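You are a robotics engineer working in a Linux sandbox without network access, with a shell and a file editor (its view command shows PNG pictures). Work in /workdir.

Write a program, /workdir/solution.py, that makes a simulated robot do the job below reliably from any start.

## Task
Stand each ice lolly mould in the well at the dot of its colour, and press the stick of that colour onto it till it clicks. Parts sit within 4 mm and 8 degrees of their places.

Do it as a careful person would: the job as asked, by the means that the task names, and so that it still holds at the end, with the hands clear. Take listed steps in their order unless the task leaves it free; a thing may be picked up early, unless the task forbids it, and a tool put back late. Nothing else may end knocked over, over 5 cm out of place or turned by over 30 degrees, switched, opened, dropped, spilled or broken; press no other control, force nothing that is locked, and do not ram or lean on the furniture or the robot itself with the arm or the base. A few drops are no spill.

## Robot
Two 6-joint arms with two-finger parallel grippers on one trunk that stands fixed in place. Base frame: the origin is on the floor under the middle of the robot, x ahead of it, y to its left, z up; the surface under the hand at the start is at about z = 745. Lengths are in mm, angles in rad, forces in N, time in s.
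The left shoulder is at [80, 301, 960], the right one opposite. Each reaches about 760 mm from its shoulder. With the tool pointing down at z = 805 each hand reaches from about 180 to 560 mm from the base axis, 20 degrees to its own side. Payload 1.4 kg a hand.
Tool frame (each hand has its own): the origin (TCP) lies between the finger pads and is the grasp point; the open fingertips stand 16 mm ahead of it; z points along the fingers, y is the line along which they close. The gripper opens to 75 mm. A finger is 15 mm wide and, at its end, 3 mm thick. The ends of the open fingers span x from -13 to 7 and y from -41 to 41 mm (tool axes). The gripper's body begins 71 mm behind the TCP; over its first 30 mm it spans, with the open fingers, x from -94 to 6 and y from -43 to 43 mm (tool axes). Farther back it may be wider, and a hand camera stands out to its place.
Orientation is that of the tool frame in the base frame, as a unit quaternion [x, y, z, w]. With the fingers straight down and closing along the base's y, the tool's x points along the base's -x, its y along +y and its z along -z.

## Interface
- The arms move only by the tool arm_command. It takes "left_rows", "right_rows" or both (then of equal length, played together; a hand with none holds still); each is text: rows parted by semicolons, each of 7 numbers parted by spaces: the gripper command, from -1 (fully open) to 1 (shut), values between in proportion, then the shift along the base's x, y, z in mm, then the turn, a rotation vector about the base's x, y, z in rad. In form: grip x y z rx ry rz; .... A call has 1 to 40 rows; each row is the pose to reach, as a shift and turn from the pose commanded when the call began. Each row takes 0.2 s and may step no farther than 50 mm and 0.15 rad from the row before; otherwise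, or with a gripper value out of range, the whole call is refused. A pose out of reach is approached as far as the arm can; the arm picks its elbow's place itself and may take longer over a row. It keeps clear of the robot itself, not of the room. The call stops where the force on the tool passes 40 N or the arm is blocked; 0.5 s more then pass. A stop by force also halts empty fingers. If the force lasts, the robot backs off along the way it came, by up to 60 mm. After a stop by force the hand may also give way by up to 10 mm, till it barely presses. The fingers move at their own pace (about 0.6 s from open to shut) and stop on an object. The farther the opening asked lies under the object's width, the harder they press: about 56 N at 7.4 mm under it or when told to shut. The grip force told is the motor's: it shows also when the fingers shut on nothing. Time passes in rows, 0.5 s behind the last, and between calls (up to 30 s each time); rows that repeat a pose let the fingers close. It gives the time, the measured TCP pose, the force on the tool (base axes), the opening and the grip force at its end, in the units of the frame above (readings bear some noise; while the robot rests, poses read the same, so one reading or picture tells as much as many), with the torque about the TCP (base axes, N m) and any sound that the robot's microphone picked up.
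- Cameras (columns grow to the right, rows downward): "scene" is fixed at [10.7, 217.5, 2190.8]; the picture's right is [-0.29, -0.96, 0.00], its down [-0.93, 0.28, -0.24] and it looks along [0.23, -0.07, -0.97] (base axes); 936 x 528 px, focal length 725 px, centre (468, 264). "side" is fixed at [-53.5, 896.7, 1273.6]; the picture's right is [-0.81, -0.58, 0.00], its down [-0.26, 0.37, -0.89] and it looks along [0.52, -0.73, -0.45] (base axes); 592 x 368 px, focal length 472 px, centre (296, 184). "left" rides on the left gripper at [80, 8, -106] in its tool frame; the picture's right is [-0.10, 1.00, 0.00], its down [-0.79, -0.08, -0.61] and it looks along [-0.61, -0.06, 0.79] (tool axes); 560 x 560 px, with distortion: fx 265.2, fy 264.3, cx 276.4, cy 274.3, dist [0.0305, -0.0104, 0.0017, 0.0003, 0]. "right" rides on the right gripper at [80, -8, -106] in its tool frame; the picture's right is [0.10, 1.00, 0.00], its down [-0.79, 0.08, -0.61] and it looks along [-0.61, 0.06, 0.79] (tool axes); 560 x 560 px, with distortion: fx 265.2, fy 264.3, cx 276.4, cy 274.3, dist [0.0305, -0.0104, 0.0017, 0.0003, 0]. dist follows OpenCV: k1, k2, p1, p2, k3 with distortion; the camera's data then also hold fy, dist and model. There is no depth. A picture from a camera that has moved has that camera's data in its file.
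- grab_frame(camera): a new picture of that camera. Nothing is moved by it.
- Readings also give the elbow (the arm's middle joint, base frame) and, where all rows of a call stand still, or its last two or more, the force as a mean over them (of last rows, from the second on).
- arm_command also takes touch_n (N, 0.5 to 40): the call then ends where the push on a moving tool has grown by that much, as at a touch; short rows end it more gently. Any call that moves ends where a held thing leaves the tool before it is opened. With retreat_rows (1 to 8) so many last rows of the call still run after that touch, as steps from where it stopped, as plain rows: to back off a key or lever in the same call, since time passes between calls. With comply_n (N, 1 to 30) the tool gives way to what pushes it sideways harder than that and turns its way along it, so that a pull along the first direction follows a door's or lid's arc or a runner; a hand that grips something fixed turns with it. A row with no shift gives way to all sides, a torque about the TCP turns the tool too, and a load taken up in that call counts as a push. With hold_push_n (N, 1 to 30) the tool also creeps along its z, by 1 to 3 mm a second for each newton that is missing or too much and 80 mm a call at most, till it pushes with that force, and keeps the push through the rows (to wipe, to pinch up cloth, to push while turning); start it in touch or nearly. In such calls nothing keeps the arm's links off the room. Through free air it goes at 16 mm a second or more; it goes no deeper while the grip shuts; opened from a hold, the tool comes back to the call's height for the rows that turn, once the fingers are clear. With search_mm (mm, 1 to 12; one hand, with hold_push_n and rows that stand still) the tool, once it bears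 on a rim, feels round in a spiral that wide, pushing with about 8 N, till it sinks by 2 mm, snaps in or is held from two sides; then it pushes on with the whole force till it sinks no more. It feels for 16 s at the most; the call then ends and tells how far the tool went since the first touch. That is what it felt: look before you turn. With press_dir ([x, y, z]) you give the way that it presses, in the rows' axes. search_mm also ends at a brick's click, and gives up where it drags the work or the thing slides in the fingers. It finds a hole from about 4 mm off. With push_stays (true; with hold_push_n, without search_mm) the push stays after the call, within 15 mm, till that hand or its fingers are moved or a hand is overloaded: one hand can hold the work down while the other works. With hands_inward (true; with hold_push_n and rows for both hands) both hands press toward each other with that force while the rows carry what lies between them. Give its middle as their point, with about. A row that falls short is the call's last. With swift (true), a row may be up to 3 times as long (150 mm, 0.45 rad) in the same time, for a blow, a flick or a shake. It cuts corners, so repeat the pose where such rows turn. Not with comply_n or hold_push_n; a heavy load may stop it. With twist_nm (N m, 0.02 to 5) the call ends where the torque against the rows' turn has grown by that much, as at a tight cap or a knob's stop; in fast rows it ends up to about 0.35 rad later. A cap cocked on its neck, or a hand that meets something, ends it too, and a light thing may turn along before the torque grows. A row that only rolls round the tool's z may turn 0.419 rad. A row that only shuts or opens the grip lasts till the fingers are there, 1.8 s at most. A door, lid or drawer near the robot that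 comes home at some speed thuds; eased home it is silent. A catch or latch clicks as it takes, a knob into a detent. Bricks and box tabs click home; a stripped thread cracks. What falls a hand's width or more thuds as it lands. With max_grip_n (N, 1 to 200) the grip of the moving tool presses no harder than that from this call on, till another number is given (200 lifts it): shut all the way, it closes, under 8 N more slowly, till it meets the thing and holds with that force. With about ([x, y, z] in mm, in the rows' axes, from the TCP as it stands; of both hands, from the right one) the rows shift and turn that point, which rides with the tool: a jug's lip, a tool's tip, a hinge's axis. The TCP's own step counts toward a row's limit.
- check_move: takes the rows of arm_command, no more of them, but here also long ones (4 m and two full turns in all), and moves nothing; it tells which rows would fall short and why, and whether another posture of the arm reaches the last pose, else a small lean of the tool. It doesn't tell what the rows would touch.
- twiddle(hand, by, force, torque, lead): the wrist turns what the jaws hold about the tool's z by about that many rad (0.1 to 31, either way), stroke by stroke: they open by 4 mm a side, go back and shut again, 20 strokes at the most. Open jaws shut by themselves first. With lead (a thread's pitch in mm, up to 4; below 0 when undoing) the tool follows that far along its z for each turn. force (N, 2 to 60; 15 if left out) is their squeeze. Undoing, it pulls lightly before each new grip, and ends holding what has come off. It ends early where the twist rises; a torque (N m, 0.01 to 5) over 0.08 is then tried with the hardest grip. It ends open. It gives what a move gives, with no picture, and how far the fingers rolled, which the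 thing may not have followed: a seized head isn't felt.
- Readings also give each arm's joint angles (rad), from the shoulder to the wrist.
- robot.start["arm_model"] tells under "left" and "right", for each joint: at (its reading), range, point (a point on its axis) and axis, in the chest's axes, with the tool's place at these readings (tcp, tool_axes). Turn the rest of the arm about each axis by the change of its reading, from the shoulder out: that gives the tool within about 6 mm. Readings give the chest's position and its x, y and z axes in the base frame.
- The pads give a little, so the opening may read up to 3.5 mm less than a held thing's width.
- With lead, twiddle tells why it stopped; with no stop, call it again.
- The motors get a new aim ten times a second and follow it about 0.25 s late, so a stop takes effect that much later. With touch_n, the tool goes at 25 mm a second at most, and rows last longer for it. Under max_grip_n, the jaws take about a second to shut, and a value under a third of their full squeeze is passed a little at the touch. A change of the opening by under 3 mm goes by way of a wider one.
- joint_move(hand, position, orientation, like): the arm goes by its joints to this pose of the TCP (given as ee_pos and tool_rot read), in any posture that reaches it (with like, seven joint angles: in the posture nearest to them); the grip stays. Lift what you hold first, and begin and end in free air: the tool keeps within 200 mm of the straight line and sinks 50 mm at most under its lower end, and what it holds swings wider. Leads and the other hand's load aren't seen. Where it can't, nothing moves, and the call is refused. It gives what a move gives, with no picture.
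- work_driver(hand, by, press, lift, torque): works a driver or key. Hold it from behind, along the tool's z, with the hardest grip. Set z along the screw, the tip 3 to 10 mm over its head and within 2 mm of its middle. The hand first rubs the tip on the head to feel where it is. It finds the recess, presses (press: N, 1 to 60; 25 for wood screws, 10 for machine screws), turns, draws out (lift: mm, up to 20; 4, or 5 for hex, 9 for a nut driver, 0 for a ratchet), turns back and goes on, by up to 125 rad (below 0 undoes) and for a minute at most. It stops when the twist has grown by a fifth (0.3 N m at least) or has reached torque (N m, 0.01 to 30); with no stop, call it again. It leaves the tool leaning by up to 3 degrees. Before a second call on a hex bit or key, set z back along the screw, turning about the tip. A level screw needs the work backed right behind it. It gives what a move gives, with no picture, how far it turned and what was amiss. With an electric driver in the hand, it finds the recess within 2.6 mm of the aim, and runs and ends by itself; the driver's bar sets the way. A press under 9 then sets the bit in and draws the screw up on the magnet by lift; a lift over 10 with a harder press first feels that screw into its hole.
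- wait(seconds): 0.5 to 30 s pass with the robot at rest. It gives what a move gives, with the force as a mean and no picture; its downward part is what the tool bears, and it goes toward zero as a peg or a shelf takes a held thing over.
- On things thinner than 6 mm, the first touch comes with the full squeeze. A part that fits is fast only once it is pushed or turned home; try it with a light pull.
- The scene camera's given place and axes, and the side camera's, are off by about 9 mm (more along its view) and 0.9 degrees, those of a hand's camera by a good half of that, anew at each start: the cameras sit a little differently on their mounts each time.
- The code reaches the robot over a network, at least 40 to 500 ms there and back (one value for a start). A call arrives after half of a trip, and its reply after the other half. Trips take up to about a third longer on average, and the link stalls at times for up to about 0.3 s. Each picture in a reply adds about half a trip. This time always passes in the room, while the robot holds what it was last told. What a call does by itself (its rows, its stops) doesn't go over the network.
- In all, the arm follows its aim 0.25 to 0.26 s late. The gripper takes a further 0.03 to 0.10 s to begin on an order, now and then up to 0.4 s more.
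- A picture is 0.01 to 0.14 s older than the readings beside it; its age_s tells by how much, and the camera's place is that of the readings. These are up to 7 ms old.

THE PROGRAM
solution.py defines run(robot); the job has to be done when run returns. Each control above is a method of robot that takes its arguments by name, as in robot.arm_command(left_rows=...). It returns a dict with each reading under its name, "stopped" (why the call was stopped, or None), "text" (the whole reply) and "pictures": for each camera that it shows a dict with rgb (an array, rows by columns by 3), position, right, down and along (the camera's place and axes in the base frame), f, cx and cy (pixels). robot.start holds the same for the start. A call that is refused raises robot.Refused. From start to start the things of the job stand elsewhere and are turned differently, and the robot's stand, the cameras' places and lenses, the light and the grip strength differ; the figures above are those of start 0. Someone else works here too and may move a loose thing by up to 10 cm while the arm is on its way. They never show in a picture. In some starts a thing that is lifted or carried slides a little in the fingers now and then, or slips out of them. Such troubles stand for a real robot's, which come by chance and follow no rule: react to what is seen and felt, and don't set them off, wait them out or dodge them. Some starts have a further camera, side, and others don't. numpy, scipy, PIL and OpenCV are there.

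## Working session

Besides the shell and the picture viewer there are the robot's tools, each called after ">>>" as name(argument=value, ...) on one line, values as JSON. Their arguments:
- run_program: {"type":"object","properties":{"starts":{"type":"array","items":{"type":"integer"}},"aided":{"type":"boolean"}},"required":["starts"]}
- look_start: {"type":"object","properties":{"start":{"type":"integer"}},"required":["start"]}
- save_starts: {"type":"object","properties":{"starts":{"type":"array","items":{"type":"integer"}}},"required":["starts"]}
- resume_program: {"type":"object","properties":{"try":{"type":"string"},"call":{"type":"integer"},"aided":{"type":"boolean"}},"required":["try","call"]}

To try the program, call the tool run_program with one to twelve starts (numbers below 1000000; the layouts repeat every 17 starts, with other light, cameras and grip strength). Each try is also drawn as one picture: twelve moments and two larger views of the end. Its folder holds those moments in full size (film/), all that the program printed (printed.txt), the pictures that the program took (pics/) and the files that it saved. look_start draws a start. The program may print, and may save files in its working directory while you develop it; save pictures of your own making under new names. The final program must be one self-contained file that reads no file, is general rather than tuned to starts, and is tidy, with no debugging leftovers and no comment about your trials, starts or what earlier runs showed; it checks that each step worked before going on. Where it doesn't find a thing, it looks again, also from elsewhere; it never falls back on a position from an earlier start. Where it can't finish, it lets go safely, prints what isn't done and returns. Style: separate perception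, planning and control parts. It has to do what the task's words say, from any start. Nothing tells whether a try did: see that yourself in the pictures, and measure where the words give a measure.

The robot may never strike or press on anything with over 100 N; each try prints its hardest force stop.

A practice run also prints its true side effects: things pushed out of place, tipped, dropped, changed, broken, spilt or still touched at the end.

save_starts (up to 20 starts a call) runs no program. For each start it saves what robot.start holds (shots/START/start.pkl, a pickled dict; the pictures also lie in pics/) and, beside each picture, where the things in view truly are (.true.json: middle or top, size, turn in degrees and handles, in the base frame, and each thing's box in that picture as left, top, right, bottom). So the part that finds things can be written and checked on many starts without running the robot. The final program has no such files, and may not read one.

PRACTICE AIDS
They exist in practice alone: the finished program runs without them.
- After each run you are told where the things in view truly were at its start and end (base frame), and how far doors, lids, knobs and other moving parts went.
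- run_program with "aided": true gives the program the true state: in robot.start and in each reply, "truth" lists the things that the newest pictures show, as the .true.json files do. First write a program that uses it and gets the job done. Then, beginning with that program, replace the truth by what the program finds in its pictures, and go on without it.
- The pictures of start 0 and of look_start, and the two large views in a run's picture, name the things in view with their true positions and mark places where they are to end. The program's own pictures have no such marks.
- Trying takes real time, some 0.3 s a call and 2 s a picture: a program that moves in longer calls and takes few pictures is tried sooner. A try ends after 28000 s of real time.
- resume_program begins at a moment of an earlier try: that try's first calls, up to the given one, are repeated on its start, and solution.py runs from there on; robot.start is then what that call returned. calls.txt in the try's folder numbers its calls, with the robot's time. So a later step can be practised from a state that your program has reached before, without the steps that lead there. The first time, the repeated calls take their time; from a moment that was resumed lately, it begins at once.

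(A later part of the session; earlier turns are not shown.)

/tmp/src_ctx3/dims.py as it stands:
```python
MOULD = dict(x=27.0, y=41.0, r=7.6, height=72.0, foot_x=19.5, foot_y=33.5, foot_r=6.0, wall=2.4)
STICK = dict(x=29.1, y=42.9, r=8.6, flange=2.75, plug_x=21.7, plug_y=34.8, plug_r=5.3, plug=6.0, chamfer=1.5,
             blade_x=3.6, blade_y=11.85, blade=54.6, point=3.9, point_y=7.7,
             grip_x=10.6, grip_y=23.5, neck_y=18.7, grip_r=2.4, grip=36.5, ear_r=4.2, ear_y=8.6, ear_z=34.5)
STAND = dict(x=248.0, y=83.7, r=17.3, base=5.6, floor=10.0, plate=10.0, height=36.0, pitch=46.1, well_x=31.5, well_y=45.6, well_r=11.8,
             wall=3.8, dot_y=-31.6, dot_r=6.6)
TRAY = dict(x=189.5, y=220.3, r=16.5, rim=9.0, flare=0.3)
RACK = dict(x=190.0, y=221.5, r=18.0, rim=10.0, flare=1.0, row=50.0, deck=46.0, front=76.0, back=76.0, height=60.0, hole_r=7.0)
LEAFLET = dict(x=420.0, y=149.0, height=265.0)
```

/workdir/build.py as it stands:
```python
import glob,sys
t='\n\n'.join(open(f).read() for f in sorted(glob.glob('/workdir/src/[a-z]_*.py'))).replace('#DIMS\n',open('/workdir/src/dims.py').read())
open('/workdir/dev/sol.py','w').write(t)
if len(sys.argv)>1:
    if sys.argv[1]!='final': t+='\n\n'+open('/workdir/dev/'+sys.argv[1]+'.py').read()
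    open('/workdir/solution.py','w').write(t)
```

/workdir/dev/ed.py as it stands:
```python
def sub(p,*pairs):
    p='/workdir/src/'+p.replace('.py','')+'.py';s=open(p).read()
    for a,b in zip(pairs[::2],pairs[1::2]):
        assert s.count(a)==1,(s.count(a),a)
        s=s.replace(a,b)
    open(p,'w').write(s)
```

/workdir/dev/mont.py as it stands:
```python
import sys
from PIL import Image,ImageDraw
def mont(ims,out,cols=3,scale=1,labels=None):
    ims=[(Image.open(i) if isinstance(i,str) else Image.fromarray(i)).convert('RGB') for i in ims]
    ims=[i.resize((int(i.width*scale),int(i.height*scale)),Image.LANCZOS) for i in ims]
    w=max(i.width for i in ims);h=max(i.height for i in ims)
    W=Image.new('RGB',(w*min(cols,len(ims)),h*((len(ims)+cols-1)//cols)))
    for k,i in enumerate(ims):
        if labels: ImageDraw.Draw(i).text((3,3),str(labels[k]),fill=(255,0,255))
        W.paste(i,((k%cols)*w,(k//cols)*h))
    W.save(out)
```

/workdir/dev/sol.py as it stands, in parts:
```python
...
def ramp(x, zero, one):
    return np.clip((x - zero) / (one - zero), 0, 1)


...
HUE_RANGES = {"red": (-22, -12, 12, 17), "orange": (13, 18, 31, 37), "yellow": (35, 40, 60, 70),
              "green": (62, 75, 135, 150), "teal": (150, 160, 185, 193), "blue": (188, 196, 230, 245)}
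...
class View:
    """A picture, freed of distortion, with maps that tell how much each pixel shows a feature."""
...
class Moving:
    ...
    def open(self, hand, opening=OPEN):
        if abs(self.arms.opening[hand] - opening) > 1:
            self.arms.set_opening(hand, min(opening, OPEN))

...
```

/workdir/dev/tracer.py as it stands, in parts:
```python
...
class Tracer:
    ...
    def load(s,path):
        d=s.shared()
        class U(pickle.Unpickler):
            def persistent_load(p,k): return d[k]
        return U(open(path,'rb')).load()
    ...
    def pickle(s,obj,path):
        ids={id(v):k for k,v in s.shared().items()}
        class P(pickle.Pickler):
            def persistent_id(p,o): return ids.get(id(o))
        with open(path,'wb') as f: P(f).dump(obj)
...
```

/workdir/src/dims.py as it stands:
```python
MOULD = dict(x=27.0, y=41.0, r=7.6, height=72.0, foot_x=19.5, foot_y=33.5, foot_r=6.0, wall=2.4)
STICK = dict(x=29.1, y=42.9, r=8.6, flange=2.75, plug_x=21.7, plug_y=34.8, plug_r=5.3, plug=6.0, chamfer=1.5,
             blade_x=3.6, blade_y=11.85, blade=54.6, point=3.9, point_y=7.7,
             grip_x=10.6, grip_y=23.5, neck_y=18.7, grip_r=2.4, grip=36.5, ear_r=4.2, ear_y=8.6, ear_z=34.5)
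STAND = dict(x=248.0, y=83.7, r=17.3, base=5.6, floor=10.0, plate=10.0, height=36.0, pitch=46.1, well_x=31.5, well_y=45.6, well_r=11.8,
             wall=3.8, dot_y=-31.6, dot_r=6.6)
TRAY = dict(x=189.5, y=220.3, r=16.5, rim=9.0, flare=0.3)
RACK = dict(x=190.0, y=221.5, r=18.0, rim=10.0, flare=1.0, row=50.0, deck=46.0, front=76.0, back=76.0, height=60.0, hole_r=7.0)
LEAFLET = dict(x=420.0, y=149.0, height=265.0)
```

View /workdir/v/a.png

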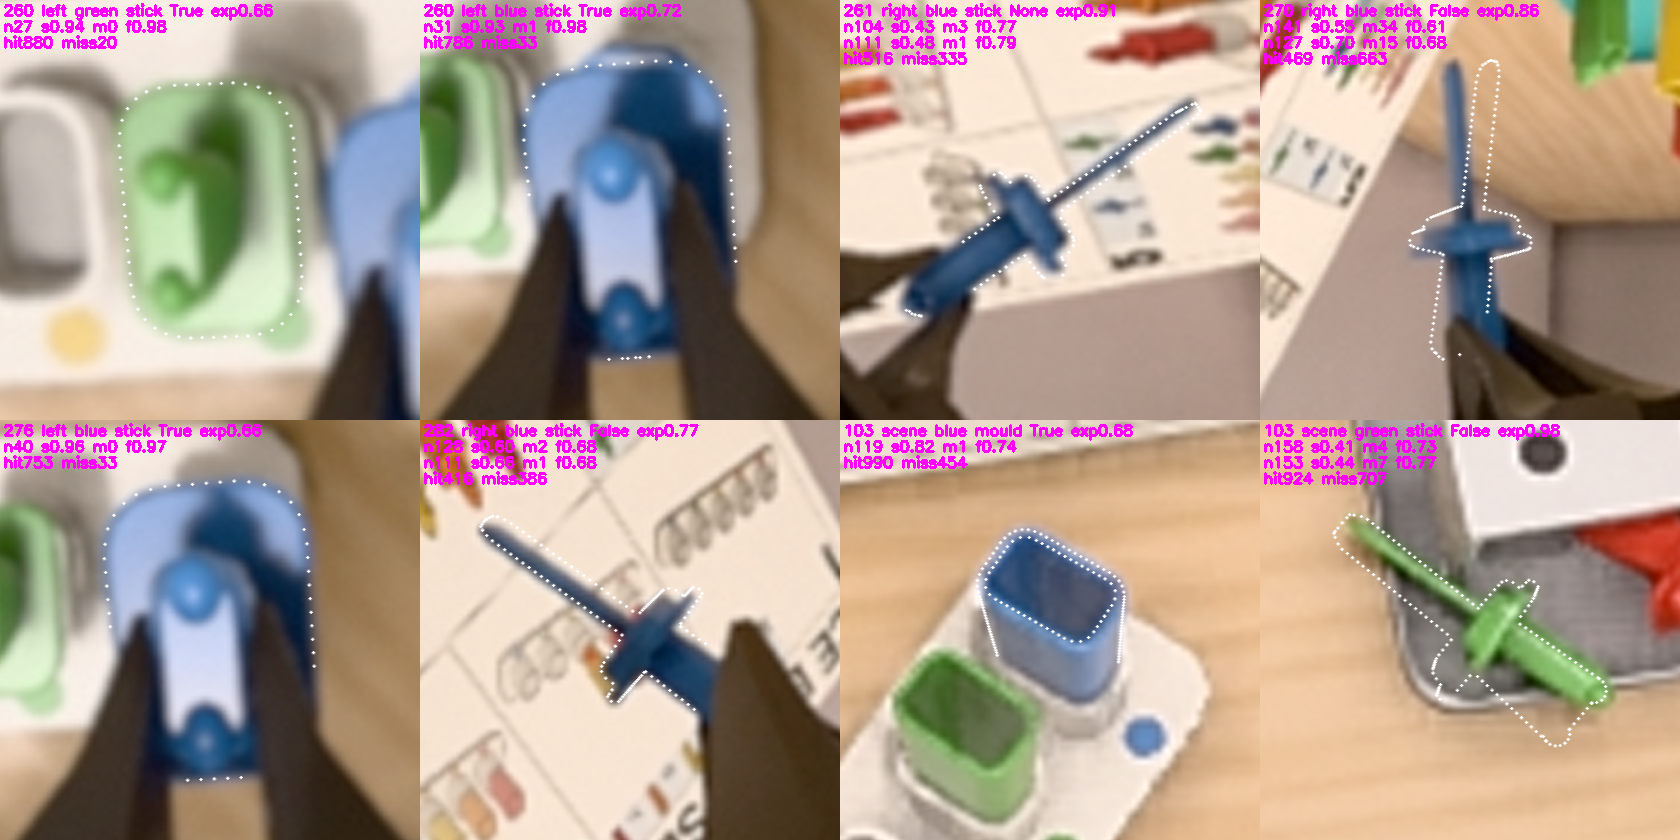

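```bash
cd /workdir; export OMP_NUM_THREADS=1 OPENBLAS_NUM_THREADS=1; cat > /tmp/a.py <<'E'
import sys,pickle
sys.path.insert(0,'/workdir/dev')
import numpy as np,sol,cv2
from sol import *
for k in range(0,34):
    s=pickle.load(open(f'/workdir/shots/{k}/start.pkl','rb'));o=[]
    for cam,p in s['pictures'].items():
        v=View(cam,p);h,sa,va=v.hsv
        blue=cv2.dilate(((h>150)&(h<245)&(sa>0.42)&(va>40)).astype(np.uint8),np.ones((11,11),np.uint8))>0
        m=(h>190)&(h<238)&~blue&(va>60)
        o.append('%s %5d %5d %5d %4d'%(cam[:2],(m&(sa>0.08)).sum(),(m&(sa>0.12)).sum(),(m&(sa>0.16)).sum(),(m&(sa>0.2)).sum()))
    print(k,' | '.join(o))
E
python3 /tmp/a.py
```

```text
0 sc    35    23    10    0 | ri    72    53    32    0 | le    13     8     0    0 | si    58    38    29   22
1 sc    94    83    62   26 | ri    51    35    13    0 | le    22    15     5    0 | si    13     6     3    3
2 sc 45009 35731 25762 5426 | ri 13121  7491  1335  383 | le 10858  8997  5465  288 | si  9610  7467  4028 1481
3 sc    80    49    37   24 | ri    56    40    22    0 | le   119    31    21   10 | si  6482   144    38   25
4 sc    76    30    18    9 | ri    42    35    22    2 | le     4     0     0    0 | si    43    22    13    6
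5 sc 30217  4480   302   70 | ri 13662  6010   660  155 | le 11187  2148    51   16 | si  3233  1681    31   17
6 sc    41    15     0    0 | ri    87    63    56   47 | le    33    19     9    6 | si  4515    28    17   16
7 sc  4083    56    33   21 | ri   122    89    68   36 | le    35    18     8    0 | si    15     8     2    0
8 sc   136   110    87   64 | ri    52    37    16    0 | le 41584 37335  4579  139 | si    44    29    23   15
9 sc    34    22     6    0 | ri    39    21     0    0 | le    13     4     0    0 | si    47    36    18    9
10 sc   155   122    76   57 | ri    68    55    38   14 | le    32    21    14    9 | si    24    13     9    8
11 sc    92    60    32   29 | ri    45    34    12    0 | le    35    20     0    0 | si    24    21    18   14
12 sc    36    22     6    0 | ri    38    17     0    0 | le    20    19    14   11 | si   379    42    30   22
13 sc    90    46    38   37 | ri   100    52    35   14 | le  1055    46    30   21 | si    14     2     0    0
14 sc   102    89    67   29 | ri    47    30     3    0 | le 10975    80    45   21 | si    76    60    47   32
15 sc    58    29    17   11 | ri    46    20    16   15 | le     0     0     0    0 | si    57    46    34   27
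16 sc    76    68    45   13 | ri   137   104    73   30 | le    62    39    12   10 | si     7     1     1    1
17 sc 49408 29368   904   96 | ri   374   128    78   51 | le  4513    84    33   21 | si  5988    56    28   10
18 sc   104    73    63   39 | ri   147    69    47   22 | le    55    40    26   11 | si    47    24    15    9
19 sc    99    55    28    3 | ri     0     0     0    0 | le     0     0     0    0 | si   442    43    29   19
20 sc   136   111    90   59 | ri    85    61    46   26 | le    47    27    21   10 | si    14     8     1    1
21 sc 12457  2339   220   79 | ri    41    27     9    0 | le   140     6     3    2 | si    78    48    22    9
22 sc  6224   145    74   42 | ri   366    95    69   49 | le    25    20    10    4 | si   275    40    21    9
23 sc 17735   170   108   78 | ri  2017   250    65   42 | le 17181  2478    89   46 | si   208    63    36   20
24 sc 26166  5918   366   78 | ri  5690   825   317  116 | le 11610  7019  2976   53 | si    47    21     8    2
25 sc   120    98    75   36 | ri    17     8     4    4 | le  5423    68    32   21 | si   477    71    31   18
26 sc 67370 58193 48345 15280 | ri 12476  3146   474  142 | le 13584  7329   188   11 | si 19504 10813  9148 8200
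27 sc    57    43    34   17 | ri    74    61    43    3 | le    24    17     6    0 | si  5345    37    15    6
28 sc   230    93    36   14 | ri   511   103    42   30 | le  4774   124    55   40 | si    53    28     8    7
29 sc    44    23     6    6 | ri     0     0     0    0 | le    16     2     0    0 | si    53    42    36   24
30 sc   216   190   148   91 | ri    59    45    30    9 | le    67    44    27   12 | si    11     3     3    0
31 sc    73    47    17    0 | ri     3     0     0    0 | le    58    37    17    4 | si    41    24    20   14
32 sc   129   110    70   33 | ri    40    26     1    0 | le    28    12     7    3 | si    33    22    15    5
33 sc    42    30    16    3 | ri   726   152    67   43 | le   289    37    27   18 | si  1012   103    20   12
```

```bash
cd /workdir; export OMP_NUM_THREADS=1 OPENBLAS_NUM_THREADS=1; cat > /tmp/e3.py <<'E'
import sys
sys.path.insert(0,'/workdir/dev')
from ed import sub
sub('c_vision',
'''ramp(saturation, 0.06, 0.14) * ramp(value, 130, 180) * (colour != "orange")''','''ramp(saturation - self.cast(colour), 0.03, 0.1) * ramp(value, 130, 180)''',
'''        strong = ramp(saturation, 0.35, 0.55) if name == "red" else ramp(saturation + 0.1 * ramp(value, 150, 220), 0.2, 0.4)
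''','''        strong = ramp(saturation, 0.35, 0.55) if name == "red" else ramp(saturation - self.cast(name), 0.08, 0.28)
''',
'''    def feature(self, name):''','''    def cast(self, colour):
        """How strongly the light alone tints white and grey things with a colour's hue."""
        hue, saturation, value = (c[::3, ::3] for c in self.hsv)
        a, _, _, d = HUE_RANGES[colour]
        tinted = np.where((hue > a) & (hue < d), saturation, 0)[(saturation < 0.33) & (value > 70)]
        return 1.0 if colour == "orange" else max(0.04, np.percentile(np.append(tinted, 0), 93))

    def feature(self, name):''')
E
python3 /tmp/e3.py; python3 build.py; cat > /tmp/a.py <<'E'
import sys,pickle
sys.path.insert(0,'/workdir/dev')
import numpy as np,sol,cv2
from sol import *
from mont import mont
ims=[]
for k in range(0,34):
    s=pickle.load(open(f'/workdir/shots/{k}/start.pkl','rb'));o=[]
    for cam,p in s['pictures'].items():
        v=View(cam,p);o.append(cam[:2]+' '+' '.join('%.2f'%v.cast(c) for c in ('blue','teal','green','yellow','red')))
        if (k,cam) in ((26,'scene'),(2,'scene'),(26,'side'),(8,'left'),(24,'left'),(5,'right')):
            im=v.rgb.copy();f=np.stack([v.feature('teal'),v.feature('green'),v.feature('blue')],-1)
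            if cam=='scene': im=im[30:400,150:750];f=f[30:400,150:750]
            ims+=[cv2.resize(im,(420,320)),cv2.resize((255*f).astype(np.uint8),(420,320))]
    print(k,' | '.join(o))
mont(ims,'/workdir/v/a.png',4)
E
python3 /tmp/a.py
```

```text
0 sc 0.04 0.04 0.04 0.04 0.07 | ri 0.04 0.04 0.04 0.12 0.04 | le 0.04 0.04 0.04 0.04 0.19 | si 0.04 0.04 0.04 0.14 0.04
1 sc 0.04 0.04 0.04 0.04 0.05 | ri 0.04 0.04 0.04 0.04 0.15 | le 0.04 0.04 0.04 0.12 0.17 | si 0.04 0.04 0.04 0.04 0.04
2 sc 0.14 0.04 0.04 0.04 0.10 | ri 0.10 0.04 0.04 0.04 0.08 | le 0.06 0.04 0.04 0.04 0.11 | si 0.04 0.04 0.04 0.04 0.08
3 sc 0.04 0.04 0.04 0.04 0.13 | ri 0.04 0.04 0.04 0.04 0.14 | le 0.04 0.04 0.04 0.04 0.12 | si 0.05 0.04 0.04 0.04 0.08
4 sc 0.04 0.04 0.04 0.04 0.16 | ri 0.04 0.04 0.04 0.04 0.13 | le 0.04 0.04 0.04 0.04 0.18 | si 0.04 0.04 0.04 0.06 0.14
5 sc 0.10 0.04 0.04 0.04 0.11 | ri 0.04 0.04 0.04 0.27 0.04 | le 0.08 0.04 0.04 0.05 0.14 | si 0.04 0.04 0.04 0.04 0.11
6 sc 0.04 0.04 0.04 0.04 0.11 | ri 0.04 0.04 0.04 0.08 0.04 | le 0.04 0.04 0.04 0.04 0.18 | si 0.04 0.04 0.04 0.04 0.19
7 sc 0.06 0.04 0.04 0.09 0.12 | ri 0.04 0.04 0.04 0.04 0.11 | le 0.04 0.04 0.04 0.04 0.20 | si 0.04 0.04 0.04 0.04 0.19
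8 sc 0.04 0.04 0.04 0.12 0.04 | ri 0.04 0.04 0.04 0.15 0.04 | le 0.14 0.04 0.04 0.31 0.04 | si 0.04 0.04 0.04 0.10 0.04
9 sc 0.04 0.04 0.04 0.04 0.06 | ri 0.04 0.04 0.04 0.20 0.04 | le 0.04 0.04 0.04 0.16 0.04 | si 0.04 0.04 0.04 0.12 0.04
10 sc 0.04 0.04 0.04 0.04 0.09 | ri 0.04 0.04 0.04 0.11 0.04 | le 0.04 0.04 0.04 0.26 0.04 | si 0.04 0.04 0.04 0.14 0.04
11 sc 0.04 0.04 0.04 0.19 0.04 | ri 0.04 0.04 0.04 0.09 0.04 | le 0.04 0.04 0.04 0.14 0.04 | si 0.04 0.04 0.04 0.04 0.04
12 sc 0.04 0.04 0.04 0.15 0.04 | ri 0.04 0.04 0.04 0.04 0.04 | le 0.04 0.04 0.04 0.04 0.04 | si 0.04 0.04 0.04 0.18 0.04
13 sc 0.04 0.04 0.04 0.04 0.04 | ri 0.04 0.04 0.04 0.08 0.04 | le 0.06 0.04 0.04 0.04 0.10 | si 0.04 0.04 0.04 0.12 0.16
14 sc 0.04 0.04 0.04 0.21 0.04 | ri 0.04 0.04 0.04 0.07 0.04 | le 0.08 0.04 0.04 0.32 0.05 | si 0.04 0.04 0.04 0.08 0.14
15 sc 0.04 0.04 0.04 0.14 0.04 | ri 0.04 0.04 0.04 0.04 0.04 | le 0.04 0.04 0.04 0.14 0.04 | si 0.04 0.04 0.04 0.16 0.04
16 sc 0.04 0.04 0.04 0.14 0.04 | ri 0.04 0.04 0.04 0.19 0.04 | le 0.04 0.04 0.04 0.16 0.04 | si 0.04 0.04 0.04 0.13 0.04
17 sc 0.12 0.04 0.04 0.07 0.07 | ri 0.04 0.04 0.04 0.09 0.04 | le 0.07 0.04 0.04 0.07 0.09 | si 0.07 0.04 0.06 0.31 0.04
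18 sc 0.04 0.04 0.04 0.04 0.17 | ri 0.04 0.04 0.04 0.04 0.07 | le 0.04 0.04 0.04 0.04 0.18 | si 0.04 0.04 0.04 0.04 0.17
19 sc 0.04 0.04 0.04 0.04 0.18 | ri 0.04 0.04 0.04 0.04 0.19 | le 0.04 0.04 0.04 0.09 0.18 | si 0.04 0.04 0.04 0.04 0.12
20 sc 0.04 0.04 0.04 0.11 0.04 | ri 0.04 0.04 0.04 0.12 0.04 | le 0.04 0.04 0.04 0.08 0.09 | si 0.04 0.04 0.04 0.16 0.04
21 sc 0.05 0.04 0.04 0.04 0.11 | ri 0.04 0.04 0.04 0.04 0.17 | le 0.04 0.04 0.04 0.04 0.15 | si 0.04 0.04 0.04 0.04 0.15
22 sc 0.07 0.04 0.04 0.05 0.12 | ri 0.04 0.04 0.04 0.12 0.04 | le 0.04 0.04 0.04 0.08 0.13 | si 0.04 0.04 0.04 0.07 0.13
23 sc 0.08 0.04 0.04 0.10 0.07 | ri 0.04 0.04 0.04 0.18 0.04 | le 0.08 0.04 0.04 0.04 0.07 | si 0.04 0.04 0.04 0.13 0.09
24 sc 0.09 0.04 0.04 0.04 0.12 | ri 0.04 0.04 0.04 0.04 0.04 | le 0.08 0.04 0.04 0.04 0.11 | si 0.04 0.04 0.04 0.08 0.14
25 sc 0.04 0.04 0.04 0.13 0.04 | ri 0.04 0.04 0.04 0.10 0.13 | le 0.07 0.04 0.04 0.31 0.10 | si 0.04 0.04 0.04 0.06 0.12
26 sc 0.18 0.04 0.04 0.31 0.04 | ri 0.04 0.04 0.04 0.30 0.04 | le 0.09 0.04 0.04 0.29 0.04 | si 0.09 0.04 0.04 0.30 0.04
27 sc 0.04 0.04 0.04 0.04 0.17 | ri 0.04 0.04 0.04 0.04 0.14 | le 0.04 0.04 0.04 0.04 0.21 | si 0.07 0.04 0.04 0.04 0.10
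28 sc 0.04 0.04 0.04 0.04 0.19 | ri 0.04 0.04 0.04 0.05 0.09 | le 0.07 0.04 0.04 0.05 0.11 | si 0.04 0.04 0.04 0.07 0.14
29 sc 0.04 0.04 0.04 0.17 0.04 | ri 0.04 0.04 0.04 0.04 0.04 | le 0.04 0.04 0.04 0.04 0.04 | si 0.04 0.04 0.04 0.04 0.04
30 sc 0.04 0.04 0.04 0.16 0.04 | ri 0.04 0.04 0.04 0.15 0.04 | le 0.04 0.04 0.04 0.11 0.04 | si 0.04 0.04 0.04 0.10 0.15
31 sc 0.04 0.04 0.04 0.08 0.04 | ri 0.04 0.04 0.04 0.04 0.04 | le 0.04 0.04 0.04 0.11 0.16 | si 0.04 0.04 0.04 0.04 0.18
32 sc 0.04 0.04 0.04 0.04 0.07 | ri 0.04 0.04 0.04 0.04 0.05 | le 0.04 0.04 0.04 0.04 0.06 | si 0.04 0.04 0.04 0.04 0.13
33 sc 0.04 0.04 0.04 0.04 0.23 | ri 0.04 0.04 0.04 0.04 0.09 | le 0.04 0.04 0.04 0.04 0.17 | si 0.04 0.04 0.04 0.04 0.16
```

View /workdir/v/a.png

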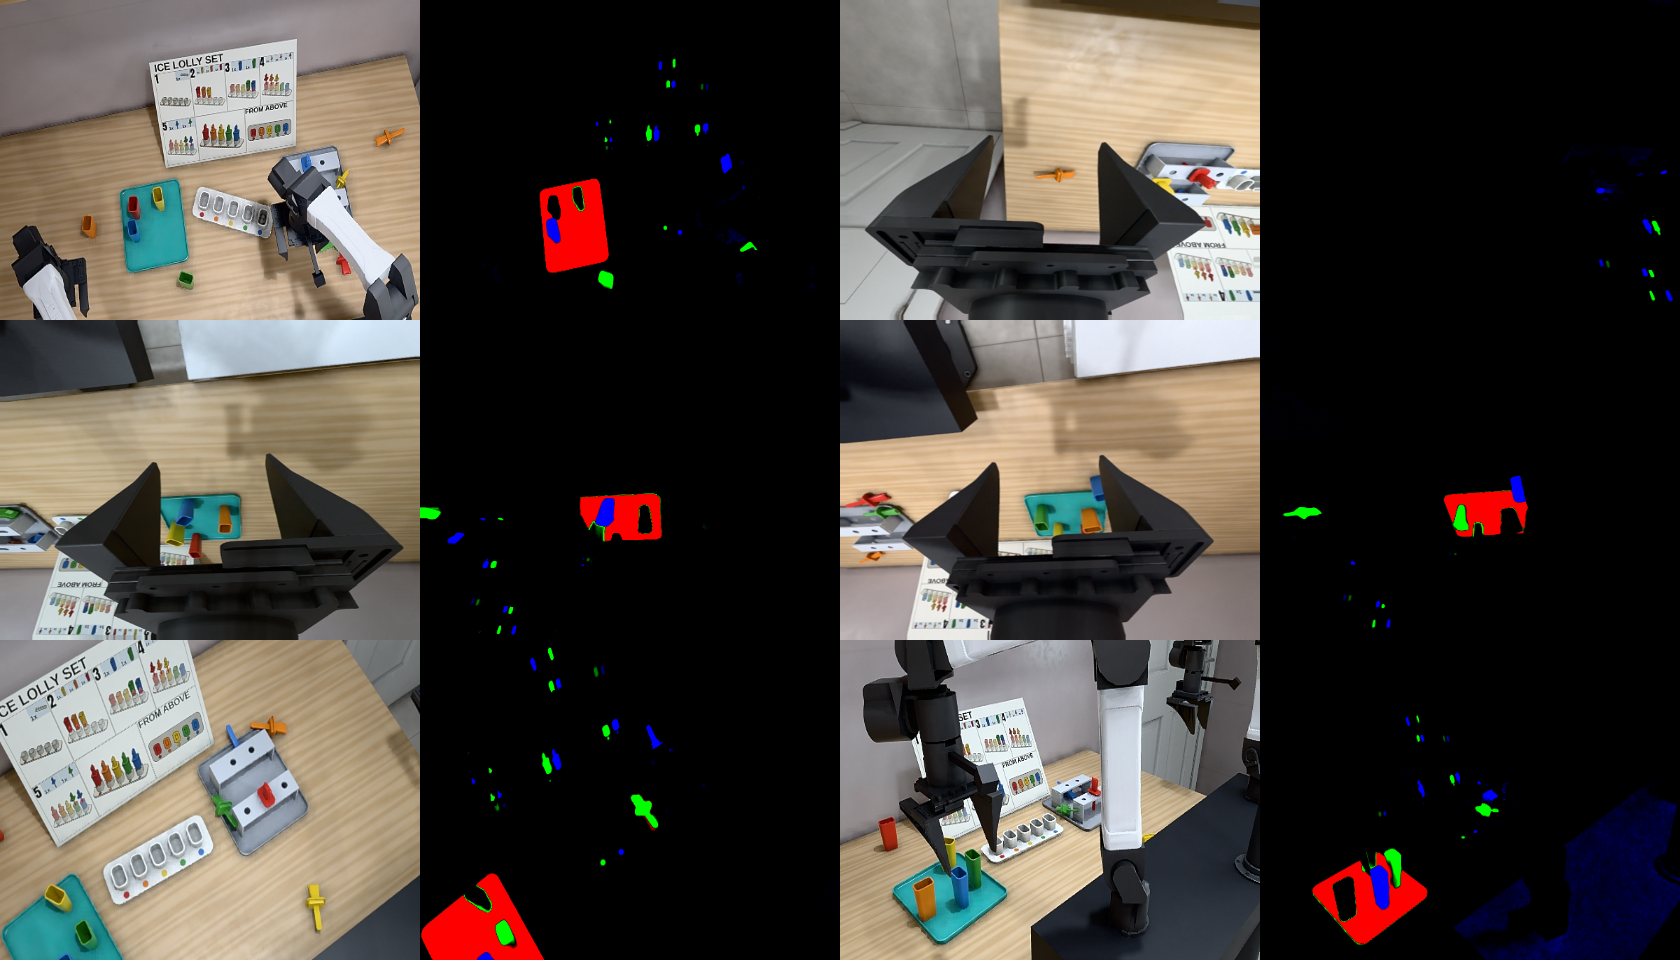

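```bash
cd /workdir; ls; wc -l src/*; cat build.py
```

```text
build.py
dev
dump.py
kin0.py
ov.py
ovz.py
pics
raw.py
runs
shots
solution.py
src
start0
tr.sh
v
   155 src/a_geometry.py
   252 src/b_shapes.py
   396 src/c_vision.py
   128 src/d_belief.py
     9 src/dims.py
   368 src/e_world.py
   141 src/f_grasps.py
   395 src/g_planner.py
   125 src/h_control.py
   331 src/i_skills.py
   104 src/j_job.py
  2404 total
import glob,sys
t='\n\n'.join(open(f).read() for f in sorted(glob.glob('/workdir/src/[a-z]_*.py'))).replace('#DIMS\n',open('/workdir/src/dims.py').read())
open('/workdir/dev/sol.py','w').write(t)
if len(sys.argv)>1:
    if sys.argv[1]!='final': t+='\n\n'+open('/workdir/dev/'+sys.argv[1]+'.py').read()
    open('/workdir/solution.py','w').write(t)
```

```bash
cd /workdir; cat src/j_job.py; cat src/i_skills.py
```

```text
# ======================================================================================
# The job
# ======================================================================================


class Job:
    """First the moulds, then the sticks; after any trouble it looks again and plans anew."""

    PATIENCE = 9

    def __init__(self, robot):
        self.robot, self.skills = robot, Skills(robot)
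        self.world, self.planner = self.skills.world, self.skills.planner
        self.tries = {part: 0 for part in self.world.parts}
        self.part, self.aside = None, False

    def pending(self):
        """The parts to work on next, those tried least first."""
        world = self.world
        waiting = [p for p in world.parts if not p.home and self.tries[p] < self.PATIENCE]
        moulds = [p for p in waiting if p.kind == "mould"]
        return sorted(moulds or [p for p in waiting if world.twin(p).home], key=lambda p: self.tries[p] // 2)

    def choose(self, parts):
        """The next part to pick, its pick, and whether it only goes out of the way."""
        for effort in range(len(LEAST_GAPS)):
            options = []
            for part in parts:
                blockers = self.planner.in_the_way(part)
                target, aside = (blockers[0], True) if blockers else (part, False)
                if not target.sure:
                    return target, None, aside
                pick = self.planner.fetch(target, effort, aside)
                if pick:
                    options.append((target, pick, aside))
                    if pick.cost < 9:
                        break
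            if options:
                return min(options, key=lambda option: option[1].cost)
        return parts[0], None, False

    def carry_on(self, part, hand):
        """The next step with a part that is in a hand."""
        skills = self.skills
        if not part.sure:
            return skills.examine(part, hand)
        move = self.planner.onward(part, hand, self.aside or self.tries[part] >= self.PATIENCE)
        if isinstance(move, Seating):
            skills.seat(part, hand, move.way)
        elif isinstance(move, Handover):
            skills.hand_over(part, hand, move)
        elif isinstance(move, Laying):
            self.tries[part] += 1
            skills.lay(part, hand, move)
        else:
            skills.let_go(part, hand)

    def step(self):
        """Does the next thing; False when nothing is left to do."""
        world, skills = self.world, self.skills
        if not world.surveyed:
            skills.survey()
            return True
        if not all(fixture.sure for fixture in world.fixtures):
            skills.overview()
            for fixture in world.fixtures:
                fixture.sure = fixture.found
        for self.part in [part for part in world.parts if part.home and not part.sure]:
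            skills.confirm(self.part)
            world.review(self.part)
        for hand in HANDS:
            for self.part in world.held(hand):
                self.carry_on(self.part, hand)
                return True
        for part in world.parts:
            world.review(part)
        parts = self.pending()
        if not parts:
            return False
        self.part, pick, self.aside = self.choose(parts)
        if pick:
            skills.pick(self.part, pick)
        else:
            self.tries[self.part] += 1
            skills.search(self.part)
        return True

    def run(self):
        for _ in range(160):
            try:
                if not self.step():
                    break
            except (Trouble, self.robot.Refused) as trouble:
                print(f"Trouble: {trouble}")
                if self.part:
                    self.tries[self.part] += 1
        for hand in HANDS:
            self.skills.park(hand)
        undone = [str(part) for part in self.world.parts if not part.home]
        print("Not done: " + ", ".join(undone) if undone else "All five moulds stand in their wells, with their sticks clicked on.")


def run(robot):
    Job(robot).run()
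# ======================================================================================
# Control: skills, each of which checks by sight and touch that it worked
# ======================================================================================

# Tool poses from which a hand's camera looks over the table: place, then yaw, tilt and roll in degrees.
SURVEY = {"left": (((400, 480, 950), 20, 10, 20), ((450, 330, 930), -20, 20, 10), ((380, 180, 940), 0, 15, -35), ((420, 40, 940), -35, 25, -15)),
          "right": (((400, -350, 950), 10, 10, 0), ((470, -200, 930), 40, 25, -10), ((350, -80, 940), 0, 20, 20), ((400, 50, 950), 35, 25, 0))}
# Steps of pressing a stick: height over its seat, and force.
PRESSING = ((20, 0), (14, 2), (8, 5), (0, 6), (0, 8), (0, 11), (0, 14), (0, 18), (0, 23))
FAST, SLOW, CREEP = 170.0, 50.0, 30.0


class Trouble(Exception):
    """A step did not go as planned."""


class Moving:
    """Moves of the arms."""

    def __init__(self, robot):
        self.world = World()
        self.planner = Planner(self.world)
        self.arms = Arms(robot, self.world)

    def moved(self, hand, completed):
        """Checks a move: a held part has to be in the fingers still, and nothing may have stopped the arm."""
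        for part in self.world.held(hand):
            if self.world.tools[hand].gap < part.width - 3.2:
                part.attach(None)
                part.found = part.sure = False
                raise Trouble(f"the {part} slipped out of the fingers")
            self.world.let_slide(part, 0.5, 0.8)
        if not completed:
            raise Trouble(f"the {hand} arm was stopped: {self.arms.reply['stopped'] or 'out of reach'}")

    def travel(self, hand, goal):
        """Goes through free air to some joint angles; the other arm makes way if need be."""
        tool = self.world.tools[hand]
        if np.abs(tool.joints - goal).max() < 0.03:
            return
        for attempt in range(4):
            way = self.planner.route(hand, goal, max(tool.gap, self.arms.opening[hand]), high=attempt < 2)
            if way is not None:
                self.moved(hand, self.arms.follow(hand, way, FAST))
                return self.arms.anchor(hand)
            if attempt == 0 and goal is not PARKED[hand]:
                self.park(OTHER[hand])
        raise Trouble(f"the {hand} arm has no free way")

    def go(self, hand, T, alone=True):
        """Goes to a tool pose; to work there alone, the other arm is parked first."""
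        if alone:
            self.park(OTHER[hand])
        self.travel(hand, inverse(hand, T)[0])

    def park(self, hand):
        self.travel(hand, PARKED[hand])

    def glide(self, hand, *poses, speed=SLOW):
        self.moved(hand, self.arms.glide(hand, poses, speed))

    def open(self, hand, opening=OPEN):
        if abs(self.arms.opening[hand] - opening) > 1:
            self.arms.set_opening(hand, min(opening, OPEN))

    def withdraw(self, hand, opening, distance=STANDOFF):
        """Opens the fingers that far and draws them straight back."""
        if np.linalg.norm(self.arms.force(hand)) > 4:
            self.arms.relax(hand)
        self.open(hand, opening)
        self.arms.glide(hand, [self.world.tools[hand].pose @ shift(z=-distance)], SLOW)


class Looking(Moving):
    """Taking pictures, and going where they show what is needed."""

    def __init__(self, robot):
        super().__init__(robot)
        self.fixed_cameras = [camera for camera in ("scene", "side") if camera in robot.start["pictures"]]
        for hand in HANDS:
            self.world.fit_fingers(self.world.view(hand, robot.start["pictures"][hand]))

    def look(self, camera, *focus):
        """Takes a picture and measures what it shows; gives the view and what was seen of each thing."""
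        view = self.arms.look(camera)
        if camera in HANDS and self.world.tools[camera].gap > OPEN - 1.5:
            self.world.fit_fingers(view)
        return view, self.world.observe(view, focus)

    def sight(self, cameras, *things, needed=True):
        """Measures things with some cameras. None may be gone; if it is needed, one of the cameras has to show each."""
        results = [self.look(camera, *things)[1] for camera in cameras]
        for thing in things:
            if needed and not any(seen.get(thing) for seen in results):
                thing.sure = False
        for thing in things:
            if not thing.sure:
                raise Trouble(f"the {thing} isn't seen where it was expected")

    def overview(self):
        """Looks from above with both arms out of the way, and finds the fixtures that aren't where they were."""
        world = self.world
        for hand in HANDS:
            self.park(hand)
        view = self.look("scene")[0] if world.surveyed else self.arms.look("scene")
        for fixture in (world.tray, world.leaflet, world.stand, world.rack):
            if not fixture.sure:
                world.find_fixture(view, fixture)
        return [view] + [self.look(camera)[0] for camera in self.fixed_cameras[1:]]

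    def sweep(self):
        """Looks over the whole table with the cameras of the free hands."""
        views = []
        for hand in (h for h in HANDS if not self.world.held(h)):
            self.open(hand)
            for place, *angles in SURVEY[hand]:
                yaw, tilt, roll = rad(angles)
                self.go(hand, tool_pose(place, yaw, tilt) @ turn(2, roll))
                views.append(self.look(hand)[0])
            self.park(hand)
        return views

    def survey(self):
        world = self.world
        views = self.overview() + self.sweep()
        for colour in COLOURS:
            world.find_parts([world.aim(view) for view in views], [world.moulds[colour], world.sticks[colour]])
        world.surveyed = True

    def near_look(self, thing, views):
        """Takes a picture of a thing from near by and from another side than the given views."""
        vantage = self.planner.vantage(thing, [view.pose[:3, 3] for view in views if view.camera in HANDS][-2:])
        if vantage is None:
            raise Trouble(f"there is no near look at the {thing}")
        self.travel(*vantage)
        self.open(vantage[0])
        return self.look(vantage[0], thing)

    def confirm(self, thing):
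        """Looks from near by, from one side after the other, till it is clear whether a thing is where it is thought to be."""
        views, result = [], None
        while result is None and len(views) < 3:
            view, seen = self.near_look(thing, views)
            views, result = views + [view], seen[thing]
        thing.sure = bool(result)

    def search(self, part):
        """Finds a part anew: from above, then from near by, and all over the table if need be."""
        world, swept = self.world, False
        parts = [p for p in (part, world.twin(part)) if p is part or not p.sure and not world.in_hand(p)]
        views = self.overview()
        for count in range(5):
            world.find_parts([world.aim(view) for view in views], parts)
            if part.sure and count > 1 or swept and not part.found:
                break
            if part.found:
                views.append(self.near_look(part, views)[0])
            else:
                views, swept = views + self.sweep(), True
        part.sure = part.found
        if not part.found:
            raise Trouble(f"the {part} isn't found")

    def examine(self, part, hand):
        """Finds anew how a held part sits in the fingers, with the other hand's camera too if need be."""
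        world = self.world
        holds = holds_at(part, world.tools[hand].gap)
        views = [self.arms.look(hand)]
        if not world.find_held(views, part, holds):
            self.go(hand, tool_pose((370, 40 * SIDE[hand], 900), -0.9 * SIDE[hand], 0.7))
            views = [self.look(hand)[0]]
            for _ in range(2):
                views.append(self.near_look(part, views)[0])
                if world.find_held([world.aim(view) for view in views], part, holds):
                    break
        part.sure = True


class Skills(Looking):
    """Handling the parts."""

    def close_in(self, part, hand, grasp, careful):
        """From the standoff, brings the fingers round a part under the eye of their camera."""
        tool = self.world.tools[hand]
        self.open(hand, grasp["opening"])
        self.glide(hand, part.pose @ grasp["pose"] @ shift(z=-26))
        self.sight([hand], part, needed=False)
        if careful:
            self.arms.settle(hand, part.pose @ grasp["pose"] @ shift(z=-22), 1.5, tries=3)
        self.glide(hand, part.pose @ grasp["pose"] @ shift(z=-14), part.pose @ grasp["pose"], speed=CREEP)
        if careful:
            self.sight([hand], part, needed=False)
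        if apart(tool.pose, part.pose @ grasp["pose"])[0] > 7 or self.arms.settle(hand, part.pose @ grasp["pose"], 1.8, tries=4) > 5:
            raise Trouble(f"the fingers don't get round the {part}")

    def take(self, part, hand, grasp):
        """Shuts the fingers, which draw the part to their middle and turn it square to them."""
        tool = self.world.tools[hand]
        self.arms.set_opening(hand, 0)
        if not 0.8 < tool.gap < grasp["opening"] - 4:
            raise Trouble(f"the fingers have missed the {part}")
        local = inv(grasp["held"] @ from_vector(to_vector(inv(part.pose @ grasp["pose"]) @ tool.pose) * (1, 0, 1, 0, 1, 0)))
        askew = to_vector(grasp["held"] @ inv(grasp["pose"]))
        part.reset(local, sliding(local, 2, 4, 0.4) + 0.6 * np.outer(askew, askew), tool)
        part.width, part.home, part.sure = tool.gap + 1.5, False, abs(tool.gap + 1 - grasp["width"]) < 3.5

    def let_go(self, part, hand, parent=None, spare=SPARE):
        part.attach(parent)
        part.loosen(spread(1.5, 3))
        self.withdraw(hand, self.world.tools[hand].gap + 1.5 + spare)

    def pick(self, part, plan):
        """Takes a part and lifts it, unless it already stands in its seat."""
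        world, hand, tool = self.world, plan.hand, self.world.tools[plan.hand]
        standoff = part.pose @ plan.grasp["pose"] @ shift(z=-STANDOFF)
        self.arms.opening[hand] = plan.grasp["opening"]
        self.go(hand, standoff)
        self.sight([hand], part)
        grasp = self.planner.adjust(part, plan)
        if grasp is None:
            raise Trouble(f"the {part} lies otherwise than planned for")
        entered, careful = world.entered(part), plan.cost > 2.5
        self.planner.failures.append(part.pose @ grasp["pose"])
        try:
            self.close_in(part, hand, grasp, careful)
            self.take(part, hand, grasp)
            if entered and part.kind == "stick":
                return
            if not part.sure or careful and not self.look(hand, part)[1][part]:
                world.find_held([self.arms.look(hand)], part, holds_at(part, tool.gap, 0.5 + 1.6 * (not part.sure)))
            lift = self.planner.lift(part, hand, tool.pose, part.local, tool.gap, 2.5 - plan.least)
            if lift is None:
                raise Trouble(f"the {part} can't be drawn out")
            self.glide(hand, *lift[0], speed=CREEP if lift[1] > 0.8 else SLOW)
        except Trouble:
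            part.attach(None)
            part.sure = False
            self.withdraw(hand, grasp["opening"])
            raise
        self.planner.failures.pop()
        part.sure = bool(self.look(hand, part)[1][part])

    def hand_over(self, part, hand, move):
        taker, giver = OTHER[hand], self.world.tools[hand]
        self.go(hand, move.meeting @ inv(part.local))
        self.arms.opening[taker] = move.grasp["opening"]
        self.go(taker, part.pose @ move.grasp["pose"] @ shift(z=-STANDOFF), alone=False)
        try:
            self.sight([taker], part)
            self.close_in(part, taker, move.grasp, False)
            self.take(part, taker, move.grasp)
        except Trouble:
            self.withdraw(taker, move.grasp["opening"])
            raise
        self.withdraw(hand, giver.gap + 15)
        self.park(hand)
        self.moved(taker, True)
        part.sure = bool(self.look(taker, part)[1][part])

    def lay(self, part, hand, move):
        """Puts a held part down on a free spot."""
        self.go(hand, shift(z=50) @ move.place @ inv(part.local))
        self.sight([hand], part, needed=False)
        self.glide(hand, move.place @ inv(part.local))
        self.let_go(part, hand, spare=16)
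        part.sure = bool(self.look(hand, part)[1][part])

    def seat(self, part, hand, way):
        """Carries a part over its seat and sets it there, while the other hand's camera watches from the side."""
        world = self.world
        frame, local = world.seat(part)
        cameras = [hand]

        def over(height):
            return shift(z=height) @ frame.pose @ local @ way @ inv(part.local)

        def measure():
            world.let_slide(part, 2, 2.5)
            self.sight(cameras, frame, part, needed=False)

        if not world.entered(part):
            self.go(hand, over(ENTRY_HEIGHT[part.kind]))
        vantage = self.planner.vantage(part, carry(over(35), np.array([(300, 0, 0), (0, 0, -300)])), over(35))
        if vantage:
            self.arms.opening[vantage[0]] = OPEN
            self.travel(*vantage)
            cameras.append(vantage[0])
        measure()
        (self.stand_in_well if part.kind == "mould" else self.press_on)(part, hand, over, measure)
        self.let_go(part, hand, frame)
        self.check(part, cameras)

    def stand_in_well(self, mould, hand, over, measure):
        """Lowers a mould into its well; where its foot lands on the rim, it is raised and aimed anew."""
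        for _ in range(6):
            if not self.world.entered(mould):
                self.glide(hand, over(35))
                measure()
                self.arms.settle(hand, over(31), 1.2, mould.local, 0.3, 4)
                self.glide(hand, over(14), speed=CREEP)
            if self.world.off_seat(mould)[1] < 21:
                self.glide(hand, over(-3), speed=CREEP)
                if self.world.off_seat(mould)[1] < 6:
                    return
                break
        self.glide(hand, over(50))
        raise Trouble(f"the {mould} doesn't go into its well")

    def press_on(self, stick, hand, over, measure):
        """Lowers a stick's blade into its mould, and presses harder step by step till it clicks."""
        world, tool = self.world, self.world.tools[hand]
        if not world.entered(stick):
            self.glide(hand, over(64), over(36))
            measure()
            self.arms.settle(hand, over(31), 1.2, stick.local, 0.3, 3)
        heard, aim = len(self.arms.sounds), np.zeros(3)
        for height, force in PRESSING:
            if height < world.off_seat(stick)[1] or force > 4:
                self.moved(hand, self.arms.push(hand, pose(p=aim) @ over(height), -force * UP))
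                aim += 0.5 * (over(height) - tool.pose)[:3, 3] * (1, 1, 0)
            if "snap" in str(self.arms.sounds[heard:]):
                stick.clicked = True
                break

    def check(self, part, cameras):
        """Looks whether a part that was let go sits on its seat."""
        self.world.suppose_seated(part)
        if not any([self.look(camera, self.world.seat(part)[0], part)[1][part] for camera in cameras]):
            self.confirm(part)
        if not self.world.review(part):
            raise Trouble(f"the {part} doesn't sit right")
```

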